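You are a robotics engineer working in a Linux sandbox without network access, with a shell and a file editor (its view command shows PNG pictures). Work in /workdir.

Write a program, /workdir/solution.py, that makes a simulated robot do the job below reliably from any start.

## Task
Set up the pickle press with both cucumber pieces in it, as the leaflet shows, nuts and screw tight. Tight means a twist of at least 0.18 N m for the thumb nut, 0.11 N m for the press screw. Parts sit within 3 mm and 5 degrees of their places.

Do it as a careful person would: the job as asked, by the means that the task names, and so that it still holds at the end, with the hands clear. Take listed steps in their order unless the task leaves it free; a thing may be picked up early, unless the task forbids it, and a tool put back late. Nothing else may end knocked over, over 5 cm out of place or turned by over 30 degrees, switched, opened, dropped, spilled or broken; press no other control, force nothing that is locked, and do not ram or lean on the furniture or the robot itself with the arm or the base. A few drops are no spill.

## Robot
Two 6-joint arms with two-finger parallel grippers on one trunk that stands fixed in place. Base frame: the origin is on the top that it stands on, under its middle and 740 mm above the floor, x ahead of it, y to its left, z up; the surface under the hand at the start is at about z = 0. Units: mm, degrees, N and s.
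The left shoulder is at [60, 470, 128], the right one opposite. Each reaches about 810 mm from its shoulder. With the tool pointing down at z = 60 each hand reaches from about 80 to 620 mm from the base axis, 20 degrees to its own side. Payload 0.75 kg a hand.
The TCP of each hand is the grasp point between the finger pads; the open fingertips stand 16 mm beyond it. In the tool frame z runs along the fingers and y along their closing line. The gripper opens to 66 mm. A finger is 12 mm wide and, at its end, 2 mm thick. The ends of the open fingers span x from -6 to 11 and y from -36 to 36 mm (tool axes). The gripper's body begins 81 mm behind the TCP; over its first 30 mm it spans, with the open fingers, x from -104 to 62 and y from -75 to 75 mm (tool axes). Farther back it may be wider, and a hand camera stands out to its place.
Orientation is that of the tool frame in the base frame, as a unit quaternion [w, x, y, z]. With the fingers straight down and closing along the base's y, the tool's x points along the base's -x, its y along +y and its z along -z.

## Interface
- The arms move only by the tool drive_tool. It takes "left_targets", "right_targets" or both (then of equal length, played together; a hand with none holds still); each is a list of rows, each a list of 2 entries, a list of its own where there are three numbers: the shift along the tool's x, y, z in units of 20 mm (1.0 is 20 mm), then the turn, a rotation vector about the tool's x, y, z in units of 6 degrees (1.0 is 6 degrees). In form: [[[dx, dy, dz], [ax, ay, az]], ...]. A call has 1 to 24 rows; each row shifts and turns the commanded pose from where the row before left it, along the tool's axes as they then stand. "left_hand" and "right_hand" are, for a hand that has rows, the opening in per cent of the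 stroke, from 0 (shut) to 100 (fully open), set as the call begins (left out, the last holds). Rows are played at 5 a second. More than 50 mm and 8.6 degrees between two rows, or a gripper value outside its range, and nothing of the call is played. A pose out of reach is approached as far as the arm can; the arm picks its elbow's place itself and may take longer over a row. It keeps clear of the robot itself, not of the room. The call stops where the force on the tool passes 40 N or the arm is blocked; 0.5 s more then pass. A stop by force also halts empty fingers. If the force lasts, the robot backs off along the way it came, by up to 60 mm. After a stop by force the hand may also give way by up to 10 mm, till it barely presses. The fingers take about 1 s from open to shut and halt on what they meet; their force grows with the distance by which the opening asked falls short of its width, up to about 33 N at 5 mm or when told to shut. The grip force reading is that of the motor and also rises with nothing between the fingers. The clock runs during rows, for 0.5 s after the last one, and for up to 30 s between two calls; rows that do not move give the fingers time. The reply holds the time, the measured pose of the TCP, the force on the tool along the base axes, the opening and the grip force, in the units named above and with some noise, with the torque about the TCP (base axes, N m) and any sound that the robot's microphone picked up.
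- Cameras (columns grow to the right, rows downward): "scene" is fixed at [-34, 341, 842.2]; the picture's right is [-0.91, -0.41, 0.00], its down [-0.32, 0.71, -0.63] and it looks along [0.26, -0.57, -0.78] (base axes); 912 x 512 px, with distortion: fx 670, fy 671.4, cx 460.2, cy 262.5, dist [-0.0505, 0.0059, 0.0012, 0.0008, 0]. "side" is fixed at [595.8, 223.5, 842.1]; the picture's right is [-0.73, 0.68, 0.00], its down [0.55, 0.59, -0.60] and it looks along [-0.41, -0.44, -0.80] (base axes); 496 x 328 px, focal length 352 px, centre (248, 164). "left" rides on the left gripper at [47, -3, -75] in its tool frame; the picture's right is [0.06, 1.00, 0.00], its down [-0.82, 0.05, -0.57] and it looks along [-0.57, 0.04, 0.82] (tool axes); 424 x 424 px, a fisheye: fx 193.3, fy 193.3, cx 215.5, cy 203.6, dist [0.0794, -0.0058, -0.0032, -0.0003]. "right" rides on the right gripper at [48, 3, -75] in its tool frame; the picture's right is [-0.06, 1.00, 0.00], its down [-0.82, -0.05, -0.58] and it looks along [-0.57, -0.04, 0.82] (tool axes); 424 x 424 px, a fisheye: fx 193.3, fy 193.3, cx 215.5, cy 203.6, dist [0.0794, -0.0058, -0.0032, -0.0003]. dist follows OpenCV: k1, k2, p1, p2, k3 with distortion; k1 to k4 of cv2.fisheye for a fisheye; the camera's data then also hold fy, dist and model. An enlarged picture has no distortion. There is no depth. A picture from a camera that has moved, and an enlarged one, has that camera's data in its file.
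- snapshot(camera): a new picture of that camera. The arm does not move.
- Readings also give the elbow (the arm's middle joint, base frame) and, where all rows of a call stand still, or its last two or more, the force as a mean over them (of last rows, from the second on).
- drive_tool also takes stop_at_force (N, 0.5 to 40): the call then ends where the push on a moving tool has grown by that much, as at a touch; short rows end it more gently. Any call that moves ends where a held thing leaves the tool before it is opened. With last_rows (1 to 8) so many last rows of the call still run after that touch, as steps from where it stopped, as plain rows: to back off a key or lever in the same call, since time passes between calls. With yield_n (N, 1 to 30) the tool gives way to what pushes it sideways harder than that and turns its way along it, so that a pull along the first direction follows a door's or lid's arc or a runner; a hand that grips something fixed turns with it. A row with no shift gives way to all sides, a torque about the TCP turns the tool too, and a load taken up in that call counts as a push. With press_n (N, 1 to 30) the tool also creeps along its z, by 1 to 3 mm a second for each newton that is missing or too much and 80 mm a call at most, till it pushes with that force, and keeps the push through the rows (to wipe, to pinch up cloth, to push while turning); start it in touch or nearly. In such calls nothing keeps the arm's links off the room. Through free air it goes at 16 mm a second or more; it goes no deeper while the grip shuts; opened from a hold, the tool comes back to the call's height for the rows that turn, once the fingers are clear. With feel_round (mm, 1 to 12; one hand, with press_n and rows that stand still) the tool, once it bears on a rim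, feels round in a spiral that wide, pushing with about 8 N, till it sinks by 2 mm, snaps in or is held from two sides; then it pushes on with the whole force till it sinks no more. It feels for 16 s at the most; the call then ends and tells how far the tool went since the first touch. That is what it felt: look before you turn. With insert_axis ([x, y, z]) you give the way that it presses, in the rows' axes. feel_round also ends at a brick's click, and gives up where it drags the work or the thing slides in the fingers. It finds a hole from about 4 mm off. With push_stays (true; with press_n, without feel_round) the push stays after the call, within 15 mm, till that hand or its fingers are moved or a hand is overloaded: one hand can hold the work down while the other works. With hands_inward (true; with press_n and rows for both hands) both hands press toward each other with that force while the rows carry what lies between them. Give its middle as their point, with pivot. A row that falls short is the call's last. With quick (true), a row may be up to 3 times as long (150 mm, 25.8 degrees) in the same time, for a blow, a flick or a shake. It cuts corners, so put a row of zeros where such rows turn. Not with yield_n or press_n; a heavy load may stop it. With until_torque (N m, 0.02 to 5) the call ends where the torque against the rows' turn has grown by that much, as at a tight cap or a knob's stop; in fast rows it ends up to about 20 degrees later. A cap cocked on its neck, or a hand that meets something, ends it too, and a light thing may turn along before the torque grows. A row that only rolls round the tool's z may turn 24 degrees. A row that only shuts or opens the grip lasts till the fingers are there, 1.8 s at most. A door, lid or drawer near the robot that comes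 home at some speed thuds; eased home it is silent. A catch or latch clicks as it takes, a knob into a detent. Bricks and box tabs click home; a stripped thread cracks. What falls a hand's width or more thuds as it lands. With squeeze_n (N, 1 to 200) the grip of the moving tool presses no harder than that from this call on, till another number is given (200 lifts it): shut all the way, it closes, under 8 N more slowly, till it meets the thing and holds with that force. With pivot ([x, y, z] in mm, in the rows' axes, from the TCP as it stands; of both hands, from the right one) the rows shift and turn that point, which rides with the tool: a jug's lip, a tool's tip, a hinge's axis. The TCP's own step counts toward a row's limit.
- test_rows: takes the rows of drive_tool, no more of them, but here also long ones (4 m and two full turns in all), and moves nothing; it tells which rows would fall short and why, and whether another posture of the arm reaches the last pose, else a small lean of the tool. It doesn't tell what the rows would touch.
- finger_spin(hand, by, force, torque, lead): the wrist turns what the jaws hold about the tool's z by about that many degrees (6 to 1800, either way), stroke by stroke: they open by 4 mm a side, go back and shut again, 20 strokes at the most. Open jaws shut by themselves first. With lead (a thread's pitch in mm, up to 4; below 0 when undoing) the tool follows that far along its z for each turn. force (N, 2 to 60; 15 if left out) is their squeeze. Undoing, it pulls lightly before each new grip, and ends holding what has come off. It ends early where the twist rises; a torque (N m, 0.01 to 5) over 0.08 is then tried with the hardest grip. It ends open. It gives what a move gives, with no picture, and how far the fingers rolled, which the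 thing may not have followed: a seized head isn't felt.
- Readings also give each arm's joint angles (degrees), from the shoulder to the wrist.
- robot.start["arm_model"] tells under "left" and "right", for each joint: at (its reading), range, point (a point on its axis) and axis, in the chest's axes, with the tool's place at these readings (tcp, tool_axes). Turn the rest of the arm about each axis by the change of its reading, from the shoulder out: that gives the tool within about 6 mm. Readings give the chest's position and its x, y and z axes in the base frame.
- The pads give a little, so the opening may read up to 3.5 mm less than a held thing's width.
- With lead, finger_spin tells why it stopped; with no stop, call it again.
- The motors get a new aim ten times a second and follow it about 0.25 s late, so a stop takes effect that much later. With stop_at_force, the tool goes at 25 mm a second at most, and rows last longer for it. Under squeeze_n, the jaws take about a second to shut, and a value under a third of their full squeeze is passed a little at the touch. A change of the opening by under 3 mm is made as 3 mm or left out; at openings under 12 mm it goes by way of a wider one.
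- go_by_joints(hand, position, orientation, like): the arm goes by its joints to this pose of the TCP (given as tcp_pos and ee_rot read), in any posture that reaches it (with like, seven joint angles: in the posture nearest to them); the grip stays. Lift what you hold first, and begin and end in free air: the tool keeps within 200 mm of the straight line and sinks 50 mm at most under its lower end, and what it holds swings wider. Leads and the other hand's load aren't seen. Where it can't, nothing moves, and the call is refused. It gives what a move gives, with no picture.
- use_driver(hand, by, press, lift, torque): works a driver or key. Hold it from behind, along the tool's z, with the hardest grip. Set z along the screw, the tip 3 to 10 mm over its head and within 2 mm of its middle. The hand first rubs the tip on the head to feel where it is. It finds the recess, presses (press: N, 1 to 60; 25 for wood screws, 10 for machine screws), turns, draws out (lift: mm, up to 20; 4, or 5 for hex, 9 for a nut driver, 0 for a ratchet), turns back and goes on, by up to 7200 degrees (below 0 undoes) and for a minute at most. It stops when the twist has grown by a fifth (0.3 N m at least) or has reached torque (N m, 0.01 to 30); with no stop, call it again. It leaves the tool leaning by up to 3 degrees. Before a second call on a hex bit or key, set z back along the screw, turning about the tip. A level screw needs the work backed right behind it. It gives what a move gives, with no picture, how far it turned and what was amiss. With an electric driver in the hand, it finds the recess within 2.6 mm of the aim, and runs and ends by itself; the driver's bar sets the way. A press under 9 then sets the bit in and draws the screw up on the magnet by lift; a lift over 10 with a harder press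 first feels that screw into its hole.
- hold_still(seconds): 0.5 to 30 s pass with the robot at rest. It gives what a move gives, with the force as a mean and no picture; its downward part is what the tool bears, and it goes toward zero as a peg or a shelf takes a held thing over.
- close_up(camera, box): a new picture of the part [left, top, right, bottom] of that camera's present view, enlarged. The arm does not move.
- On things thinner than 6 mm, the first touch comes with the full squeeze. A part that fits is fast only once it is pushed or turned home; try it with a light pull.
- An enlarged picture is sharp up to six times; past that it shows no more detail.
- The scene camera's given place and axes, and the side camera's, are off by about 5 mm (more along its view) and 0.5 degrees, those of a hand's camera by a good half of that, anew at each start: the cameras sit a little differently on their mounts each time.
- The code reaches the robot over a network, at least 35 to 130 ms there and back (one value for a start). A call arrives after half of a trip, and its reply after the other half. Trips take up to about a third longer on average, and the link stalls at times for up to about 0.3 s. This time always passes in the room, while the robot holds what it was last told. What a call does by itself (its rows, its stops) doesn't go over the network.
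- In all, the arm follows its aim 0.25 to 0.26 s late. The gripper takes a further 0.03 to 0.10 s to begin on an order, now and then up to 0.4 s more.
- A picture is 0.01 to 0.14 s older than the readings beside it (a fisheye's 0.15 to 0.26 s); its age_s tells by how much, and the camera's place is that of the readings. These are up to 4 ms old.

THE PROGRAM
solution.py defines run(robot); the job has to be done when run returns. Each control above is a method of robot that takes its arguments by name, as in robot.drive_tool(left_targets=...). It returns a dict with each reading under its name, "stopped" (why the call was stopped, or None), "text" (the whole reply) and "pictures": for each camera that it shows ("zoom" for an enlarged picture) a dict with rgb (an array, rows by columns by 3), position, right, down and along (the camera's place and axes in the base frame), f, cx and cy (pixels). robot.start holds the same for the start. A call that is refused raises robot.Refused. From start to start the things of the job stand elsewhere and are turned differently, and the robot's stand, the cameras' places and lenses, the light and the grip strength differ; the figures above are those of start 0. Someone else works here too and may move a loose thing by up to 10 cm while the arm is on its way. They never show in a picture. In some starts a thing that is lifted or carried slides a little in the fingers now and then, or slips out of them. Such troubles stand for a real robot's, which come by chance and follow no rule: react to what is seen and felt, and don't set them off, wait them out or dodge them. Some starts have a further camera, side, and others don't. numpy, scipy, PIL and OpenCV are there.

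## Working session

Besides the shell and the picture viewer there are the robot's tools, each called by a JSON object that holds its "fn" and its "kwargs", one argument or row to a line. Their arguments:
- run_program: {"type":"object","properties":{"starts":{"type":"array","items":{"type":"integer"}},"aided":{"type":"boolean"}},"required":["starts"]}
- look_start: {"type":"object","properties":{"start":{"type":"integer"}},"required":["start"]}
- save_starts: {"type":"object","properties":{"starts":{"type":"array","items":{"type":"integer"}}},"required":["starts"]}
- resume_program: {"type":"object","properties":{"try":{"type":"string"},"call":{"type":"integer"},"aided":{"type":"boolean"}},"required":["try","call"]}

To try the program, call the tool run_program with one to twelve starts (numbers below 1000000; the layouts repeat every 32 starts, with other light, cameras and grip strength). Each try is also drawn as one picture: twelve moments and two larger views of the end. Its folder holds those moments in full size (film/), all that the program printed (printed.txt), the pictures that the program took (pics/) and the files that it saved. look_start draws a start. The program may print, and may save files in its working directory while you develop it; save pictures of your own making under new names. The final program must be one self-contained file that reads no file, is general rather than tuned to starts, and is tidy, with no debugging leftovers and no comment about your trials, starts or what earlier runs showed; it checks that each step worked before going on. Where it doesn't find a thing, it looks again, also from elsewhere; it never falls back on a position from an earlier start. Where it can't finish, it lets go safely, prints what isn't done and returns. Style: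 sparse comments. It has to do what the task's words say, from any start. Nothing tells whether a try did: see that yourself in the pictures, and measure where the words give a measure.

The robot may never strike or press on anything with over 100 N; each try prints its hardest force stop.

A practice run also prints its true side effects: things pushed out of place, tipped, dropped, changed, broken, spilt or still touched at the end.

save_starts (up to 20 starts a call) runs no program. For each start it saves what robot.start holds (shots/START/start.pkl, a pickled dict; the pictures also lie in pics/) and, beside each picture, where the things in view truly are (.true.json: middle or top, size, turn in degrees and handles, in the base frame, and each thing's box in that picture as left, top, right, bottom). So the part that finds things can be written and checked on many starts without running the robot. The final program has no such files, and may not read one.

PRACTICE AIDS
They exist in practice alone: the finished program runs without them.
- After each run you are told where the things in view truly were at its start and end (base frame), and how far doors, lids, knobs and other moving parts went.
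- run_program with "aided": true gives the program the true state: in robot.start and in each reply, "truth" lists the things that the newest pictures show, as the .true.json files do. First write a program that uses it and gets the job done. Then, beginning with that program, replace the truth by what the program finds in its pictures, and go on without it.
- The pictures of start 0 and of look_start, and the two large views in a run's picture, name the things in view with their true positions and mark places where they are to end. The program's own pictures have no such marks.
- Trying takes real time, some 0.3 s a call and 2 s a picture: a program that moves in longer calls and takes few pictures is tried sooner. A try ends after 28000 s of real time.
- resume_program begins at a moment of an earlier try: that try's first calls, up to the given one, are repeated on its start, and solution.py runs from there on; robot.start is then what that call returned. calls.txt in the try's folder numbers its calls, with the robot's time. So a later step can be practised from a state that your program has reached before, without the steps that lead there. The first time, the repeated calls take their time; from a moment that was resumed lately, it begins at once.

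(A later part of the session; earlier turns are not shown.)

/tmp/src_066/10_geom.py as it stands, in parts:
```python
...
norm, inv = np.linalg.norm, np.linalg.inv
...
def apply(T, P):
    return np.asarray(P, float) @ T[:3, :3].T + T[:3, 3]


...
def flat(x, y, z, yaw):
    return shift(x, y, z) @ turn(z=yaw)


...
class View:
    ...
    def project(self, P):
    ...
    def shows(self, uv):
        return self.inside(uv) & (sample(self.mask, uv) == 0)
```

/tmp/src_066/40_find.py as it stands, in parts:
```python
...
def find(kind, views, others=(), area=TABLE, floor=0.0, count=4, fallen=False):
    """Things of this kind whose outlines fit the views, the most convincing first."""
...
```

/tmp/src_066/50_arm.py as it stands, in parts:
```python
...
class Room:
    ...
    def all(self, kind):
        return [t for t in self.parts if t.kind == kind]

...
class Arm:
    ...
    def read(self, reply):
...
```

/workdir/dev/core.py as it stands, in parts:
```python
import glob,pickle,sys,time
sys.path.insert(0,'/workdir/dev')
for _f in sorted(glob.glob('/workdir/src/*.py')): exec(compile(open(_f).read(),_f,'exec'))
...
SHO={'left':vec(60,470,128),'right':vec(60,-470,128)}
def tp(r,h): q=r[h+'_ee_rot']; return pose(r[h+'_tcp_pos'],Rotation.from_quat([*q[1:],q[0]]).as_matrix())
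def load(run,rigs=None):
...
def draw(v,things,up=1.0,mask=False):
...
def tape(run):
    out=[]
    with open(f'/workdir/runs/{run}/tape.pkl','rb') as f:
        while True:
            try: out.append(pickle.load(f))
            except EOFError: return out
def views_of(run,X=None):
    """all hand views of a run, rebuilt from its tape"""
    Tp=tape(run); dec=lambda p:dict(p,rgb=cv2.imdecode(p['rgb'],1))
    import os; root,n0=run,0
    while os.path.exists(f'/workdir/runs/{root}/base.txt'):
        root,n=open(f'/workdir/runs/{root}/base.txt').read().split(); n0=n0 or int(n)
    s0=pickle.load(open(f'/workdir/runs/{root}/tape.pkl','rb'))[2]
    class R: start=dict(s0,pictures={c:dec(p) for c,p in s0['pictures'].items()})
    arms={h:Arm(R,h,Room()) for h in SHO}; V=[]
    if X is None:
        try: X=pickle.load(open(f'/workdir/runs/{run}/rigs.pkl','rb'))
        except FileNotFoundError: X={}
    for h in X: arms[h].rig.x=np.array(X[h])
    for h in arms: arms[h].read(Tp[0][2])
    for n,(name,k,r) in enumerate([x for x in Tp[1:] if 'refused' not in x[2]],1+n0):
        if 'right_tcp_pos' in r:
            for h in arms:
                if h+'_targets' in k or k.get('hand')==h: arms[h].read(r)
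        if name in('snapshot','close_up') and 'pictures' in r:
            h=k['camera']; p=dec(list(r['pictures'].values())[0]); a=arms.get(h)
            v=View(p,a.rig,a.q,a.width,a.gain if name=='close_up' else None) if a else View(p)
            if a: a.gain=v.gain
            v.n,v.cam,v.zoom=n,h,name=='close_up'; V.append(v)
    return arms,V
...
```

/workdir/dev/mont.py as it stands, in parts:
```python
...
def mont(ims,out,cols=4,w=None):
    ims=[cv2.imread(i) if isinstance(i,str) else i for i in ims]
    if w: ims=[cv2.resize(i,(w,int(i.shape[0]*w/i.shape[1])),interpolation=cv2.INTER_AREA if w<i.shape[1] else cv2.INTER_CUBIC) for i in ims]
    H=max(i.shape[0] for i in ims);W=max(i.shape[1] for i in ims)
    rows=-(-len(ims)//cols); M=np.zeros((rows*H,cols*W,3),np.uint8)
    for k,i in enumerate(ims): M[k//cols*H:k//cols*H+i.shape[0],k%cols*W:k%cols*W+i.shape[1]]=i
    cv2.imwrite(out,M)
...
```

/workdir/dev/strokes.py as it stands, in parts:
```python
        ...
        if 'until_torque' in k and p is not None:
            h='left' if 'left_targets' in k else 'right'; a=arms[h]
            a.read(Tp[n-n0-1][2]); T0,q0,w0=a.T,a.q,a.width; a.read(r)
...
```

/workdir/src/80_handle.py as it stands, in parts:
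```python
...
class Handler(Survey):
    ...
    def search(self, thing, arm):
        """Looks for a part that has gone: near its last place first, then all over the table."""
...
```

View /tmp/b.png

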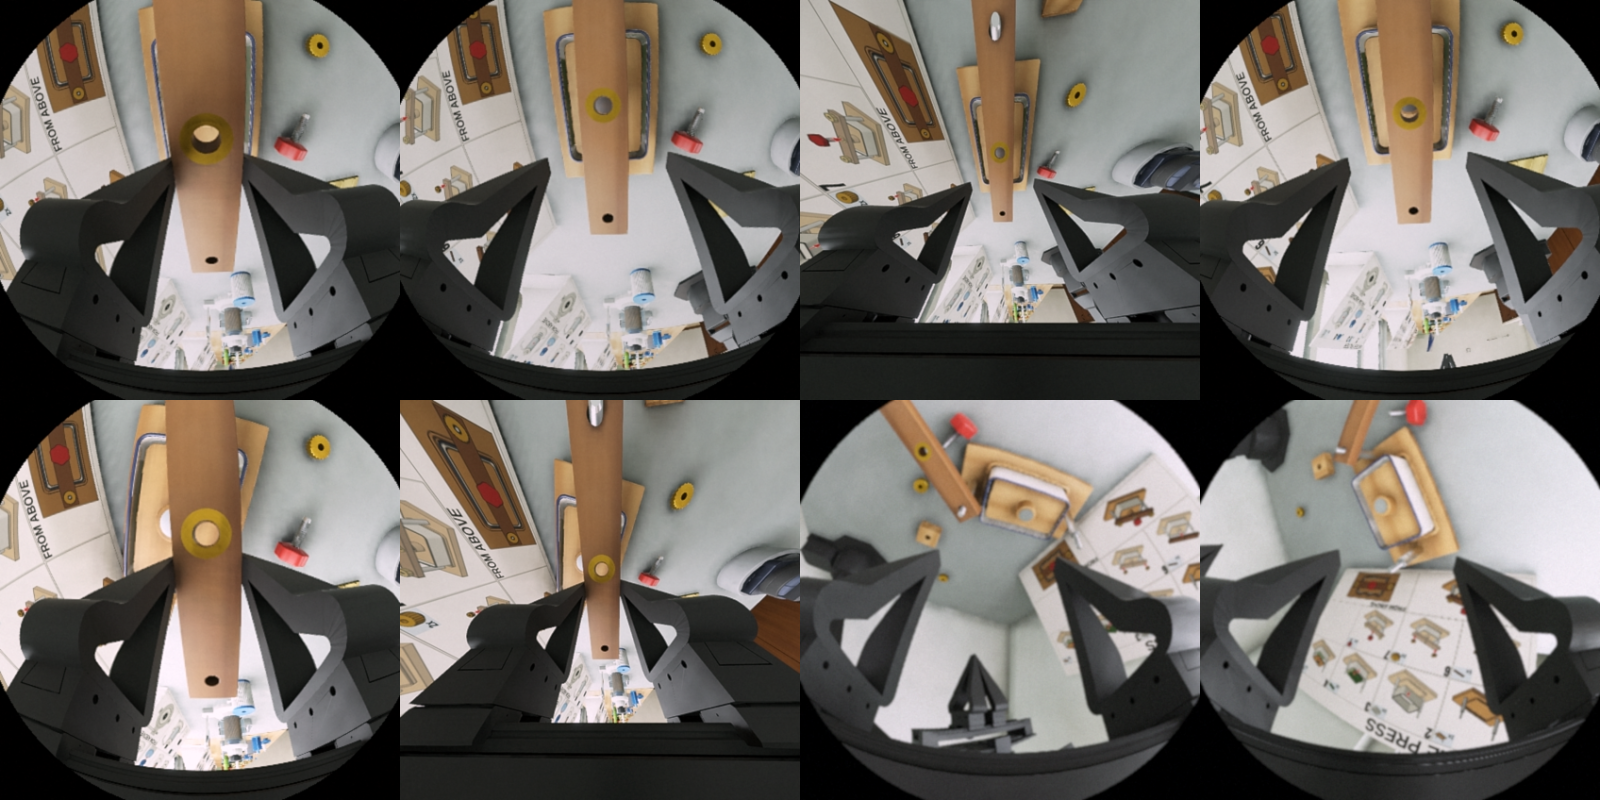

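View /tmp/a.png

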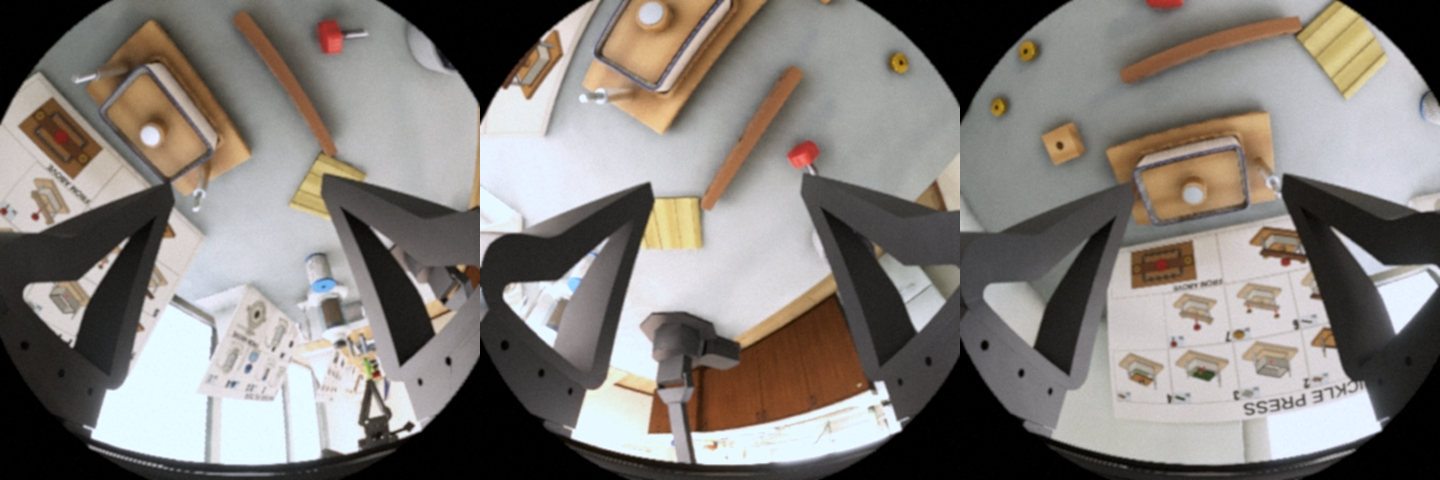

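```bash
cd /workdir && cat > /tmp/drops.py <<'E'
import glob,re,os
n=0
for f in sorted(glob.glob('/workdir/runs/0[456]*_start*/log.txt')):
    run=f.split('/')[-2]; L=open(f).read().splitlines(); kind=None; n+='checkpoint fit_yoke' in open(f).read()
    for i,l in enumerate(L):
        m=re.search(r'PLAN (\w+)',l)
        if m: kind=m[1]
        if 'left the tool' in l:
            nxt=[x for x in L[i+1:i+12] if 'spot #' in x]
            ok=[x for x in nxt if ' True ' in x]
            print(run,kind,(ok[0][9:90] if ok else 'NOT FOUND' if nxt else '-'))
        m=re.search(r'lower #\d+ \[(.*?)\]',l)
        if m and kind=='yoke' and float(m[1].split()[2])>2.5: print('      YOKE',run,l[:100],'|',[x[9:80] for x in L[i+1:i+5] if 'check #' in x])
print(n)
E
python3 /tmp/drops.py
```

```text
046_start112 cucumber   spot #105 True cucumber [ 86.75 275.43  12.1 ] h5.7 t90.0 s1.00/200
046_start112 nut   spot #300 True nut [ 282.24 -453.32   -0.  ] h-3.9 t0.0 s1.00/80
046_start113 yoke   spot #168 True yoke [  48.82 -210.46    0.02] h1.4 t0.0 s1.00/337
      YOKE 046_start113 [ 319.1]   lower #191 [ 1.03  0.18  2.56 -0.26 -0.07 -0.16] F [ -6.6 -12.4  10.5] | ['  check #196 [0.91 0.24 0.25 0.01 0.01 0.05]']
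046_start117 nut   spot #232 True nut [ 251.   -450.01   -0.  ] h-3.4 t0.0 s1.00/80
046_start118 nut   spot #331 True nut [242.91 -14.32  -0.  ] h3.7 t0.0 s0.64/49
046_start121 lid   spot #140 True lid [ 387.31 -269.89    0.13] h111.4 t0.0 s1.00/200
046_start121 yoke   spot #186 True yoke [154.29 -87.62   0.01] h60.3 t0.0 s1.00/347
049_start123 dish   spot #62 True dish [319.   159.31   0.05] h78.5 t0.0 s0.95/163
049_start123 dish   spot #80 True dish [225.45 192.46  -0.  ] h105.4 t0.0 s0.74/126
049_start123 nut   spot #328 True nut [ 145.75 -205.09   -0.  ] h2.9 t0.0 s1.00/80
049_start126 dish   spot #65 True dish [394.91 212.01   0.11] h94.8 t0.0 s0.93/157
049_start126 screw   spot #386 True screw [ 376.06 -350.84    9.  ] h44.4 t180.0 s0.82/102
049_start131 nut -
      YOKE 049_start132 [ 379.3]   lower #205 [ 0.49  2.04 32.87 -0.1   0.21  0.18] F [ 0.9  2.2 20.3] | []
049_start132 nut   spot #239 True nut [292.94 -66.52  -0.  ] h-10.0 t0.0 s0.59/46
049_start133 lid   spot #144 True lid [ 410.79 -414.94    0.11] h145.8 t0.0 s1.00/228
051_start136 nut -
051_start138 lid   spot #147 True lid [ 375.11 -282.43    0.1 ] h107.7 t0.0 s0.98/208
051_start145 cucumber   spot #97 True cucumber [117.35 175.42  16.57] h65.9 t86.3 s0.98/197
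051_start145 nut   spot #332 True nut [252.04 -17.18  -0.  ] h-3.6 t0.0 s0.96/77
      YOKE 051_start146 [ 317.0]   lower #177 [ 0.13  1.38 31.36 -0.44  0.5   0.29] F [-5.3 -6.4  8.6] | []
      YOKE 051_start146 [ 332.2]   lower #189 [ 0.41  0.93 31.52 -0.33 -0.23 -0.12] F [ 0.1  0.6 13.6] | []
053_start100020 lid   spot #137 True lid [ 421.42 -341.15    0.1 ] h5.5 t0.0 s1.00/228
053_start100020 nut   spot #210 True nut [ 208.46 -338.95   -0.  ] h-5.1 t0.0 s0.97/78
053_start100020 nut -
053_start300022 nut -
053_start500024 screw   spot #396 True screw [172.81 -51.75  20.99] h134.1 t68.5 s0.95/118
      YOKE 053_start600025 [ 299.9]   lower #171 [-0.11  0.25 33.5  -0.72  0.55 -0.08] F [ 0.5  2.1 18.2] | []
053_start800027 cucumber   spot #109 True cucumber [225.25  66.55  15.67] h91.7 t93.8 s0.84/172
053_start800027 lid   spot #148 True lid [ 416.12 -407.15    0.16] h112.7 t0.0 s1.00/224
059_start148 dish   spot #63 True dish [427.18 238.92   0.1 ] h174.6 t0.0 s0.96/163
059_start148 nut -
059_start150 nut   spot #183 True nut [ 200.07 -238.41   -0.  ] h2.7 t0.0 s0.95/76
059_start154 cucumber   spot #125 True cucumber [195.79 130.57  13.35] h3.7 t90.5 s1.00/204
060_start163 cucumber   spot #114 True cucumber [349.88 117.48  12.33] h168.5 t89.1 s1.00/200
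060_start163 nut   spot #205 True nut [ 100.37 -343.14    0.  ] h-0.0 t0.0 s1.00/80
060_start168 yoke   spot #172 True yoke [  97.56 -211.08    0.07] h74.0 t0.0 s1.00/315
061_start113 nut -
061_start131 nut -
      YOKE 061_start148 [ 300.5]   lower #179 [-0.06  0.66 34.62 -0.58  0.12 -0.09] F [ 0.4  2.  18.9] | []
      YOKE 061_start148 [ 311.5]   lower #187 [-0.42  0.91 33.28 -0.14  0.44  0.2 ] F [-0.2  0.  17.6] | []
      YOKE 061_start148 [ 329.3]   lower #201 [ 0.22  0.83 32.2   0.18  0.2  -0.12] F [ 3.6  7.5 18.1] | []
      YOKE 061_start148 [ 346.6]   lower #214 [ 1.88 -0.56 31.85  0.06  0.14 -0.23] F [-2.5 -3.8  8.1] | []
      YOKE 061_start148 [ 359.2]   lower #223 [-0.01 -0.72 31.05 -0.71  0.48 -0.03] F [-1.9 -5.7  9.5] | []
      YOKE 061_start160 [ 266.2]   lower #164 [ 0.07  1.12 32.02 -0.11  0.24 -0.05] F [-2.8 -1.3 14.6] | []
      YOKE 064_start163 [ 292.4]   lower #168 [ 0.51  1.24 34.02  0.28  0.08 -0.12] F [-4.2 -4.4 13.8] | []
064_start164 nut -
064_start168 lid   spot #142 True lid [ 424.16 -356.14    0.04] h148.7 t0.0 s1.00/228
064_start171 screw   spot #430 True screw [ 385.67 -171.37  127.03] h-150.8 t67.5 s0.78/71
064_start172 nut   spot #322 True nut [ 250.86 -391.42   -0.  ] h-3.8 t0.0 s1.00/80
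064_start173 nut -
065_start131 nut -
065_start148 lid   spot #149 True lid [ 409.02 -347.19    0.12] h1.9 t0.0 s1.00/227
065_start148 screw   spot #444 True screw [143.5  -51.31  20.9 ] h1.1 t67.6 s0.82/102
065_start150 nut -
      YOKE 066_start190 [ 315.2]   lower #181 [ 1.67  1.09 30.74 -0.17  0.28  0.04] F [-2.4 -4.7 10.5] | []
      YOKE 066_start210 [ 297.8]   lower #168 [ 1.41  2.   32.5   0.13 -0.27  0.04] F [-0.7 -0.4 15.4] | []
066_start212 nut   spot #464 True nut [355.47  29.77  33.05] h-109.6 t90.0 s0.96/77
066_start214 cucumber   spot #110 True cucumber [151.45 104.48  15.48] h110.9 t92.3 s0.91/183
066_start214 screw   spot #424 True screw [ 381.06 -244.38   20.9 ] h-89.8 t67.6 s0.86/105
067_start148 yoke NOT FOUND
067_start150 lid   spot #140 True lid [ 292.37 -462.17    0.14] h93.4 t0.0 s0.99/198
      YOKE 067_start168 [ 309.8]   lower #170 [ 1.48  1.12 10.05  0.02 -0.39 -0.04] F [-1.7 -3.1 15.8] | ['  check #175 [ 0.94 -0.18 19.54  8.29  1.66 -0.43]']
067_start168 yoke -
067_start196 nut -
067_start700026 cucumber   spot #117 True cucumber [206.28 147.16  12.12] h-0.8 t89.7 s1.00/204
067_start700026 lid   spot #163 True lid [ 191.86 -314.8     0.16] h4.3 t0.0 s1.00/223
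067_start700026 nut   spot #358 True nut [  79.62 -135.14   -0.  ] h2.3 t0.0 s0.94/75
067_start700026 screw   spot #535 True screw [ 407.37 -448.06   20.96] h152.7 t68.1 s0.78/94
125
```

```bash
cd /workdir && cat > /tmp/crop.py <<'E'
import sys; sys.path.insert(0,'/workdir/dev')
from core import *
arms,V=views_of('067_start148')
T=flat(238,-15,17,-84); ims=[]
for v in V:
    if v.n>=177:
        e=apply(inv(T),v.origin); uv=v.project(T[:3,3][None])[0]
        if (uv>30).all() and (uv<394).all() and v.shows(uv[None])[0]:
            im=draw(v,[]); u,w=np.int32(uv); c=cv2.resize(im[w-30:w+30,u-30:u+30],(300,300),interpolation=cv2.INTER_CUBIC)
            cv2.putText(c,f'{v.n} {np.int32(e)}',(2,14),0,.5,(255,0,0),1); ims.append(c)
mont(ims,'/tmp/a.png',5,300)
E
python3 /tmp/crop.py; cat src/30_fit.py; cat > /tmp/yz.py <<'E'
import sys,re,os; sys.path.insert(0,'/workdir/dev')
from core import *
for f in sorted(glob.glob('/workdir/runs/06[4-7]_start*/log.txt')):
    run=f.split('/')[-2]; s=open(f).read(); s=s[s.find('PLAN yoke'):s.find('checkpoint fit_yoke')]
    ms=re.findall(r'lower #(\d+) \[(.*?)\]',s)
    if not ms: continue
    T=[x for x in tape(run) if 'refused' not in x[2]]
    n=int(ms[-1][0]); h='left' if 'left_targets' in T[n][1] else 'right'; left=float(ms[-1][1].split()[2]); z0=T[n][2][h+'_tcp_pos'][2]-left
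    print(run,[(len(T[i][1].get(h+'_targets',[])),round(T[i][2][h+'_tcp_pos'][2]-z0),round(T[i][2][h+'_force'][2])) for i in range(n-3,n+1) if h+'_tcp_pos' in T[i][2]])
E
python3 /tmp/yz.py
```

```text
# ---------------------------------------------------------------- fitting outlines to pictures

SLACK = vec(0.15, 0.15, 0.15, 0.06, 0.06, 0.06)  # how far one view may lie off what its arm's figures say


def hidden(P, origin, thing, others):
    """Which points lie behind something, seen from origin."""
    d = origin - P
    steps = np.minimum(np.geomspace(2.5, 160, 26)[None, :], norm(d, axis=1)[:, None])
    Q = P[:, None] + unit(d)[:, None] * steps[..., None]
    out = thing.distance(Q).min(1) < -1.0
    for other in others:
        if other is not thing and other.distance(P).min() < 160:
            out |= other.distance(Q).min(1) < 0.5
    return out


def strength(profile, look, step, width):
    """How much the colours along each search line look like the wanted edge, place by place."""
    lag = int(round((1 if look in ("steel", "tip", "bead", "dark", "hole") else 1.5) / step))
    rise = np.roll(profile, -lag, 1) - np.roll(profile, lag, 1)
    rise /= np.clip(profile.mean((1, 2), keepdims=True) / 120, 0.5, 1)
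    if look in ("steel", "tip"):
        return norm(rise, axis=2) * 0.6
    rise = rise @ np.float32(LOOKS[look])
    if look == "bead":
        half, at = np.round(np.maximum(width, 2) / 2 / step).astype(int)[:, None], np.arange(rise.shape[1])
        inner, outer = (np.take_along_axis(rise, (at + s * half) % len(at), 1) for s in (-1, 1))
        return 1.5 * np.sqrt(np.maximum(-inner, 0) * np.maximum(outer, 0))
    return rise


def match_edges(view, thing, reach, others):
    """Finds the thing's edges within reach (mm) of where its pose puts them."""
    mask = view.mask * (thing.kind != "fingers")
    groups = [g for g in thing.edges(view.origin) if len(g[0]) and (g[3] != "tip" or reach < 3.1)]
    if not groups:
        return None
    local, tangent, outward = (np.vstack([g[k] for g in groups]) for k in range(3))
    group = np.concatenate([np.full(len(g[0]), k) for k, g in enumerate(groups)])
    P, R = apply(thing.T, local), thing.T[:3, :3]
    uv = view.project(P)
    keep = view.inside(uv)
    if keep.any():
        keep[keep] = (sample(mask, uv[keep][:, None])[:, 0] == 0) & ~hidden(P[keep], view.origin, thing, others)
    if keep.sum() < 4:
        return None
    local, P, uv, group = local[keep], P[keep], uv[keep], group[keep]
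    along = (view.project(P + 0.1 * tangent[keep] @ R.T) - uv) * 10
    normal = unit(along[:, ::-1] * (1, -1))
    normal *= np.sign(((view.project(P + 0.1 * outward[keep] @ R.T) - uv) * normal).sum(1))[:, None]
    across = unit(np.cross(P - view.origin, tangent[keep] @ R.T))
    scale = norm(view.project(P + 0.1 * across) - uv, axis=1) * 10
    span = float(np.clip(reach * np.median(scale), 1.5, 70))
    step = 0.5 if span < 10 else 1.0
    pad = 3 + (1.6 * scale.max() if thing.kind == "dish" else 0)
    s = np.arange(-int((span + pad) / step), int((span + pad) / step) + 1) * step
    lines = uv[:, None] + s[None, :, None] * normal[:, None]
    profile = sum(sample(view.rgb, lines + k * unit(along)[:, None]) for k in (-1, 0, 1)) / 3
    score = np.zeros(lines.shape[:2], np.float32)
    for k, g in enumerate(groups):
        if (group == k).any():
            score[group == k] = strength(profile[group == k], g[3], step, 3 * scale[group == k])
    peak = (score >= np.roll(score, 1, 1)) & (score > np.roll(score, -1, 1)) & (np.abs(s) <= span)
    peak &= view.inside(lines) & (sample(mask, lines) == 0)
    best = np.clip((score * peak * (1 - 0.5 * (s / span) ** 2)).argmax(1), 1, len(s) - 2)
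    a, b, c = (score[np.arange(len(best)), best + k] for k in (-1, 0, 1))
    offset = s[best] + step * np.clip((a - c) / (2 * (a - 2 * b + c) - 1e-6), -0.5, 0.5)
    found = (b > 11) & peak[np.arange(len(best)), best]
    lobed = np.array([g[3] == "red" for g in groups])[group]
    noise, near = np.hypot(0.9, scale * np.where(lobed, LOBES, 0.3)), np.hypot(1, scale * np.where(lobed, LOBES, 0.8))
    return dict(view=view, thing=thing, local=local, target=uv + offset[:, None] * normal, normal=normal,
                found=found, scale=scale, span=span, noise=noise, near=near, group=group)


def scan(view, thing, others, reach, step, yaws=(0,)):
    """The thing's pose, shifted and turned on its floor, in which its edges best meet those of the picture."""
    groups = [g for g in thing.edges(view.origin) if g[3] in LOOKS]
    local, outward = (np.vstack([g[k] for g in groups]) for k in (0, 2))
    looks = np.vstack([np.tile(np.float32(LOOKS[g[3]]), (len(g[0]), 1)) for g in groups])
    keep = np.flatnonzero(~hidden(apply(thing.T, local), view.origin, thing, others))
    keep, best = keep[::1 + len(keep) // 70], (0, thing.T)
    shifts = np.mgrid[-reach:reach + 0.1:step, -reach:reach + 0.1:step, 0:1].reshape(3, -1).T
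    for yaw in yaws if len(keep) else ():
        T = nudge(thing.T, vec(0, 0, 0, 0, 0, yaw))
        inner, outer = (view.project(apply(T, local[keep] + s * outward[keep]) + shifts[:, None]) for s in (-step, step))
        rise = ((sample(view.rgb, outer) - sample(view.rgb, inner)) * looks[keep]).sum(-1)
        score = (np.clip(rise, -10, 35) * (view.shows(inner) & view.shows(outer))).sum(1)
        best = max(best, (score.max(), pose(shifts[score.argmax()]) @ T), key=lambda b: b[0])
    return best[1]


def misses(m):
    return ((m["view"].project(apply(m["thing"].T, m["local"])) - m["target"]) * m["normal"]).sum(1)


def fit(views, things, reaches, others=(), calibrate=False):
    """Moves the things (and, if asked, the cameras) until their edges lie on those of the pictures."""
    loose = list(views) if calibrate else []
    rigs = list({id(v.rig): v.rig for v in loose}.values())
    at, size = {}, 0
    for item in list(things) + loose + rigs:
        at[id(item)] = slice(size, size + (14 if isinstance(item, Rig) else 6))
        size = at[id(item)].stop
    begin = [t.T for t in things]
    sigma = np.concatenate([t.sigma for t in things] + [SLACK] * len(loose) + [r.sigma for r in rigs])
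    axes = np.eye(size)
    for t in things:
        axes[at[id(t)], at[id(t)]] = np.kron(np.eye(2), t.axes)
    prior = axes @ np.diag(sigma ** -2.0) @ axes.T
    for reach in reaches:
        matches = [match_edges(v, t, reach, others) for v in views for t in things]
        matches = [m for m in matches if m]
        for narrow in (2, 3.5, 5):
            drift = np.concatenate([between(T, t.T) for T, t in zip(begin, things)] + [v.slack for v in loose]
                                   + [r.x - r.mean for r in rigs])
            H, g = prior.copy(), prior @ drift
            by_rig = {id(v): v.rig.jacobian(v.q) for v in loose}
            for m in matches:
                view, thing = m["view"], m["thing"]
                P = apply(thing.T, m["local"])
                uv, r = view.project(P), misses(m)
                pull = np.column_stack([((view.project(P + 0.05 * e) - uv) * m["normal"]).sum(1) * 20 for e in np.eye(3)])
                J = np.zeros((len(P), size))
                J[:, at[id(thing)]] = np.hstack([pull, np.radians(np.cross(P - thing.p, pull))])
                if calibrate:
                    J[:, at[id(view)]] = by_view = -np.hstack([pull, np.radians(np.cross(P - view.origin, pull))])
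                    J[:, at[id(view.rig)]] = by_view @ by_rig[id(view)]
                w = m["found"] / (1 + (r / np.maximum(m["span"] / narrow, 0.6 * m["noise"])) ** 2) ** 2 / m["noise"] ** 2
                H += J.T @ (J * w[:, None])
                g += J.T @ (w * r)
            move = -np.linalg.solve(H, g)
            for t in things:
                t.T = nudge(t.T, move[at[id(t)]])
            for r in rigs:
                r.x = r.x + move[at[id(r)]]
            for v in loose:
                v.slack = v.slack + move[at[id(v)]]
            for v in views:
                v.place()
    for t in things:
        good = [m["found"] & (np.abs(misses(m)) < m["near"]) for m in matches if m["thing"] is t]
        t.seen = int(sum(g.sum() for g in good))
        t.support = t.seen / max(1, sum(len(g) for g in good))
    return matches
064_start160 [(4, 36, 1), (4, 27, -1), (10, 0, 13)]
064_start162 [(3, 35, -2), (3, 35, -2), (6, 27, 1), (8, 0, 1)]
064_start163 [(8, 32, 4), (4, 32, 8), (4, 16, -1), (7, 1, 1)]
064_start164 [(3, 37, 0), (8, 32, 4), (4, 21, 0), (7, 0, 1)]
064_start165 [(3, 36, -4), (9, 25, 0), (8, 3, 0), (7, 1, 3)]
064_start166 [(3, 35, -2), (5, 32, 7), (4, 22, 1), (7, 1, 1)]
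064_start168 [(3, 36, 0), (3, 34, 2), (4, 26, -1), (7, 0, 2)]
064_start169 [(3, 28, 2), (3, 21, -5), (3, 29, -3), (7, 2, -1)]
064_start171 [(3, 36, 0), (3, 35, 1), (5, 26, 1), (7, 0, 0)]
064_start172 [(3, 35, -1), (3, 35, -1), (6, 27, 1), (8, 0, 1)]
064_start173 [(4, 38, 0), (3, 36, 1), (5, 24, -2), (8, 1, 0)]
064_start177 [(3, 36, 0), (5, 32, 4), (4, 21, 1), (7, 1, 0)]
065_start115 [(3, 35, 1), (8, 27, -3), (8, 4, 0), (7, 1, 2)]
065_start131 [(4, 36, 0), (3, 36, -1), (9, 26, 1), (8, 0, 1)]
065_start136 [(4, 40, 2), (3, 36, 1), (4, 25, -1), (8, 0, 0)]
065_start146 [(3, 40, -3), (3, 38, 0), (9, 22, -1), (7, 0, 2)]
065_start148 [(3, 39, 0), (3, 38, 0), (9, 22, -1), (8, 0, 0)]
065_start150 [(3, 37, 0), (3, 36, 0), (5, 25, -2), (8, 0, 0)]
065_start160 [(3, 35, -1), (5, 31, 4), (4, 23, 1), (11, 0, 8)]
065_start161 [(3, 40, -3), (3, 36, 0), (8, 28, 1), (7, 0, 8)]
065_start164 [(9, 31, 2), (4, 28, 1), (9, 2, 1), (6, 1, -3)]
065_start169 [(7, 7, 4), (7, 5, -1), (4, 4, 1), (4, 0, 2)]
065_start171 [(3, 33, -2), (3, 35, -3), (8, 26, -1), (7, 1, 3)]
065_start173 [(3, 37, -3), (3, 37, 0), (9, 24, -2), (11, 1, 8)]
066_start184 [(3, 35, -4), (8, 30, 2), (4, 27, 2), (11, 1, 2)]
066_start185 [(4, 38, 1), (3, 35, -3), (4, 26, -2), (7, 0, 3)]
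066_start186 [(4, 37, -1), (3, 37, -1), (4, 28, -2), (8, 1, 0)]
066_start187 [(3, 38, 0), (3, 37, 1), (8, 26, 0), (7, 1, 12)]
066_start188 [(3, 38, -1), (3, 35, 2), (5, 27, 2), (9, 2, 0)]
066_start189 [(3, 36, 0), (3, 37, -3), (8, 28, -1), (7, 2, 4)]
066_start190 [(3, 39, -3), (3, 35, -2), (8, 26, -1), (7, 0, 3)]
066_start191 [(3, 36, -3), (3, 36, -2), (6, 28, 2), (7, 0, 12)]
066_start196 [(3, 36, -3), (3, 36, 0), (6, 26, 2), (9, 0, 0)]
066_start210 [(3, 34, 1), (3, 37, -2), (10, 24, 0), (8, 0, -1)]
066_start212 [(3, 38, -2), (3, 37, -4), (10, 20, -2), (8, 1, 0)]
066_start214 [(3, 33, 1), (3, 35, 0), (9, 28, 0), (9, 2, 1)]
067_start146 [(3, 39, -4), (3, 37, -1), (9, 23, -1), (8, 0, 2)]
067_start150 [(3, 36, 1), (3, 36, 0), (4, 28, -2), (9, 1, 0)]
067_start152 [(3, 37, -1), (3, 37, 1), (8, 23, 1), (7, 1, 0)]
067_start164 [(3, 37, -4), (3, 35, 0), (4, 25, -2), (8, 0, 2)]
067_start168 [(9, 25, 12), (7, 15, 13), (6, 13, 13), (6, 10, 16)]
067_start170 [(3, 33, -3), (3, 36, -1), (9, 27, 2), (8, 2, 1)]
067_start180 [(3, 34, -2), (10, 24, 1), (9, 5, 2), (10, 0, 2)]
067_start196 [(4, 35, 1), (3, 37, -2), (8, 29, -2), (9, 1, 0)]
067_start212 [(3, 35, -3), (5, 29, 2), (3, 25, -1), (8, 1, 2)]
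067_start214 [(3, 37, -3), (3, 36, -2), (6, 23, 1), (8, 0, 1)]
067_start700026 [(3, 36, -3), (3, 34, 1), (4, 26, -3), (8, 0, 2)]
```

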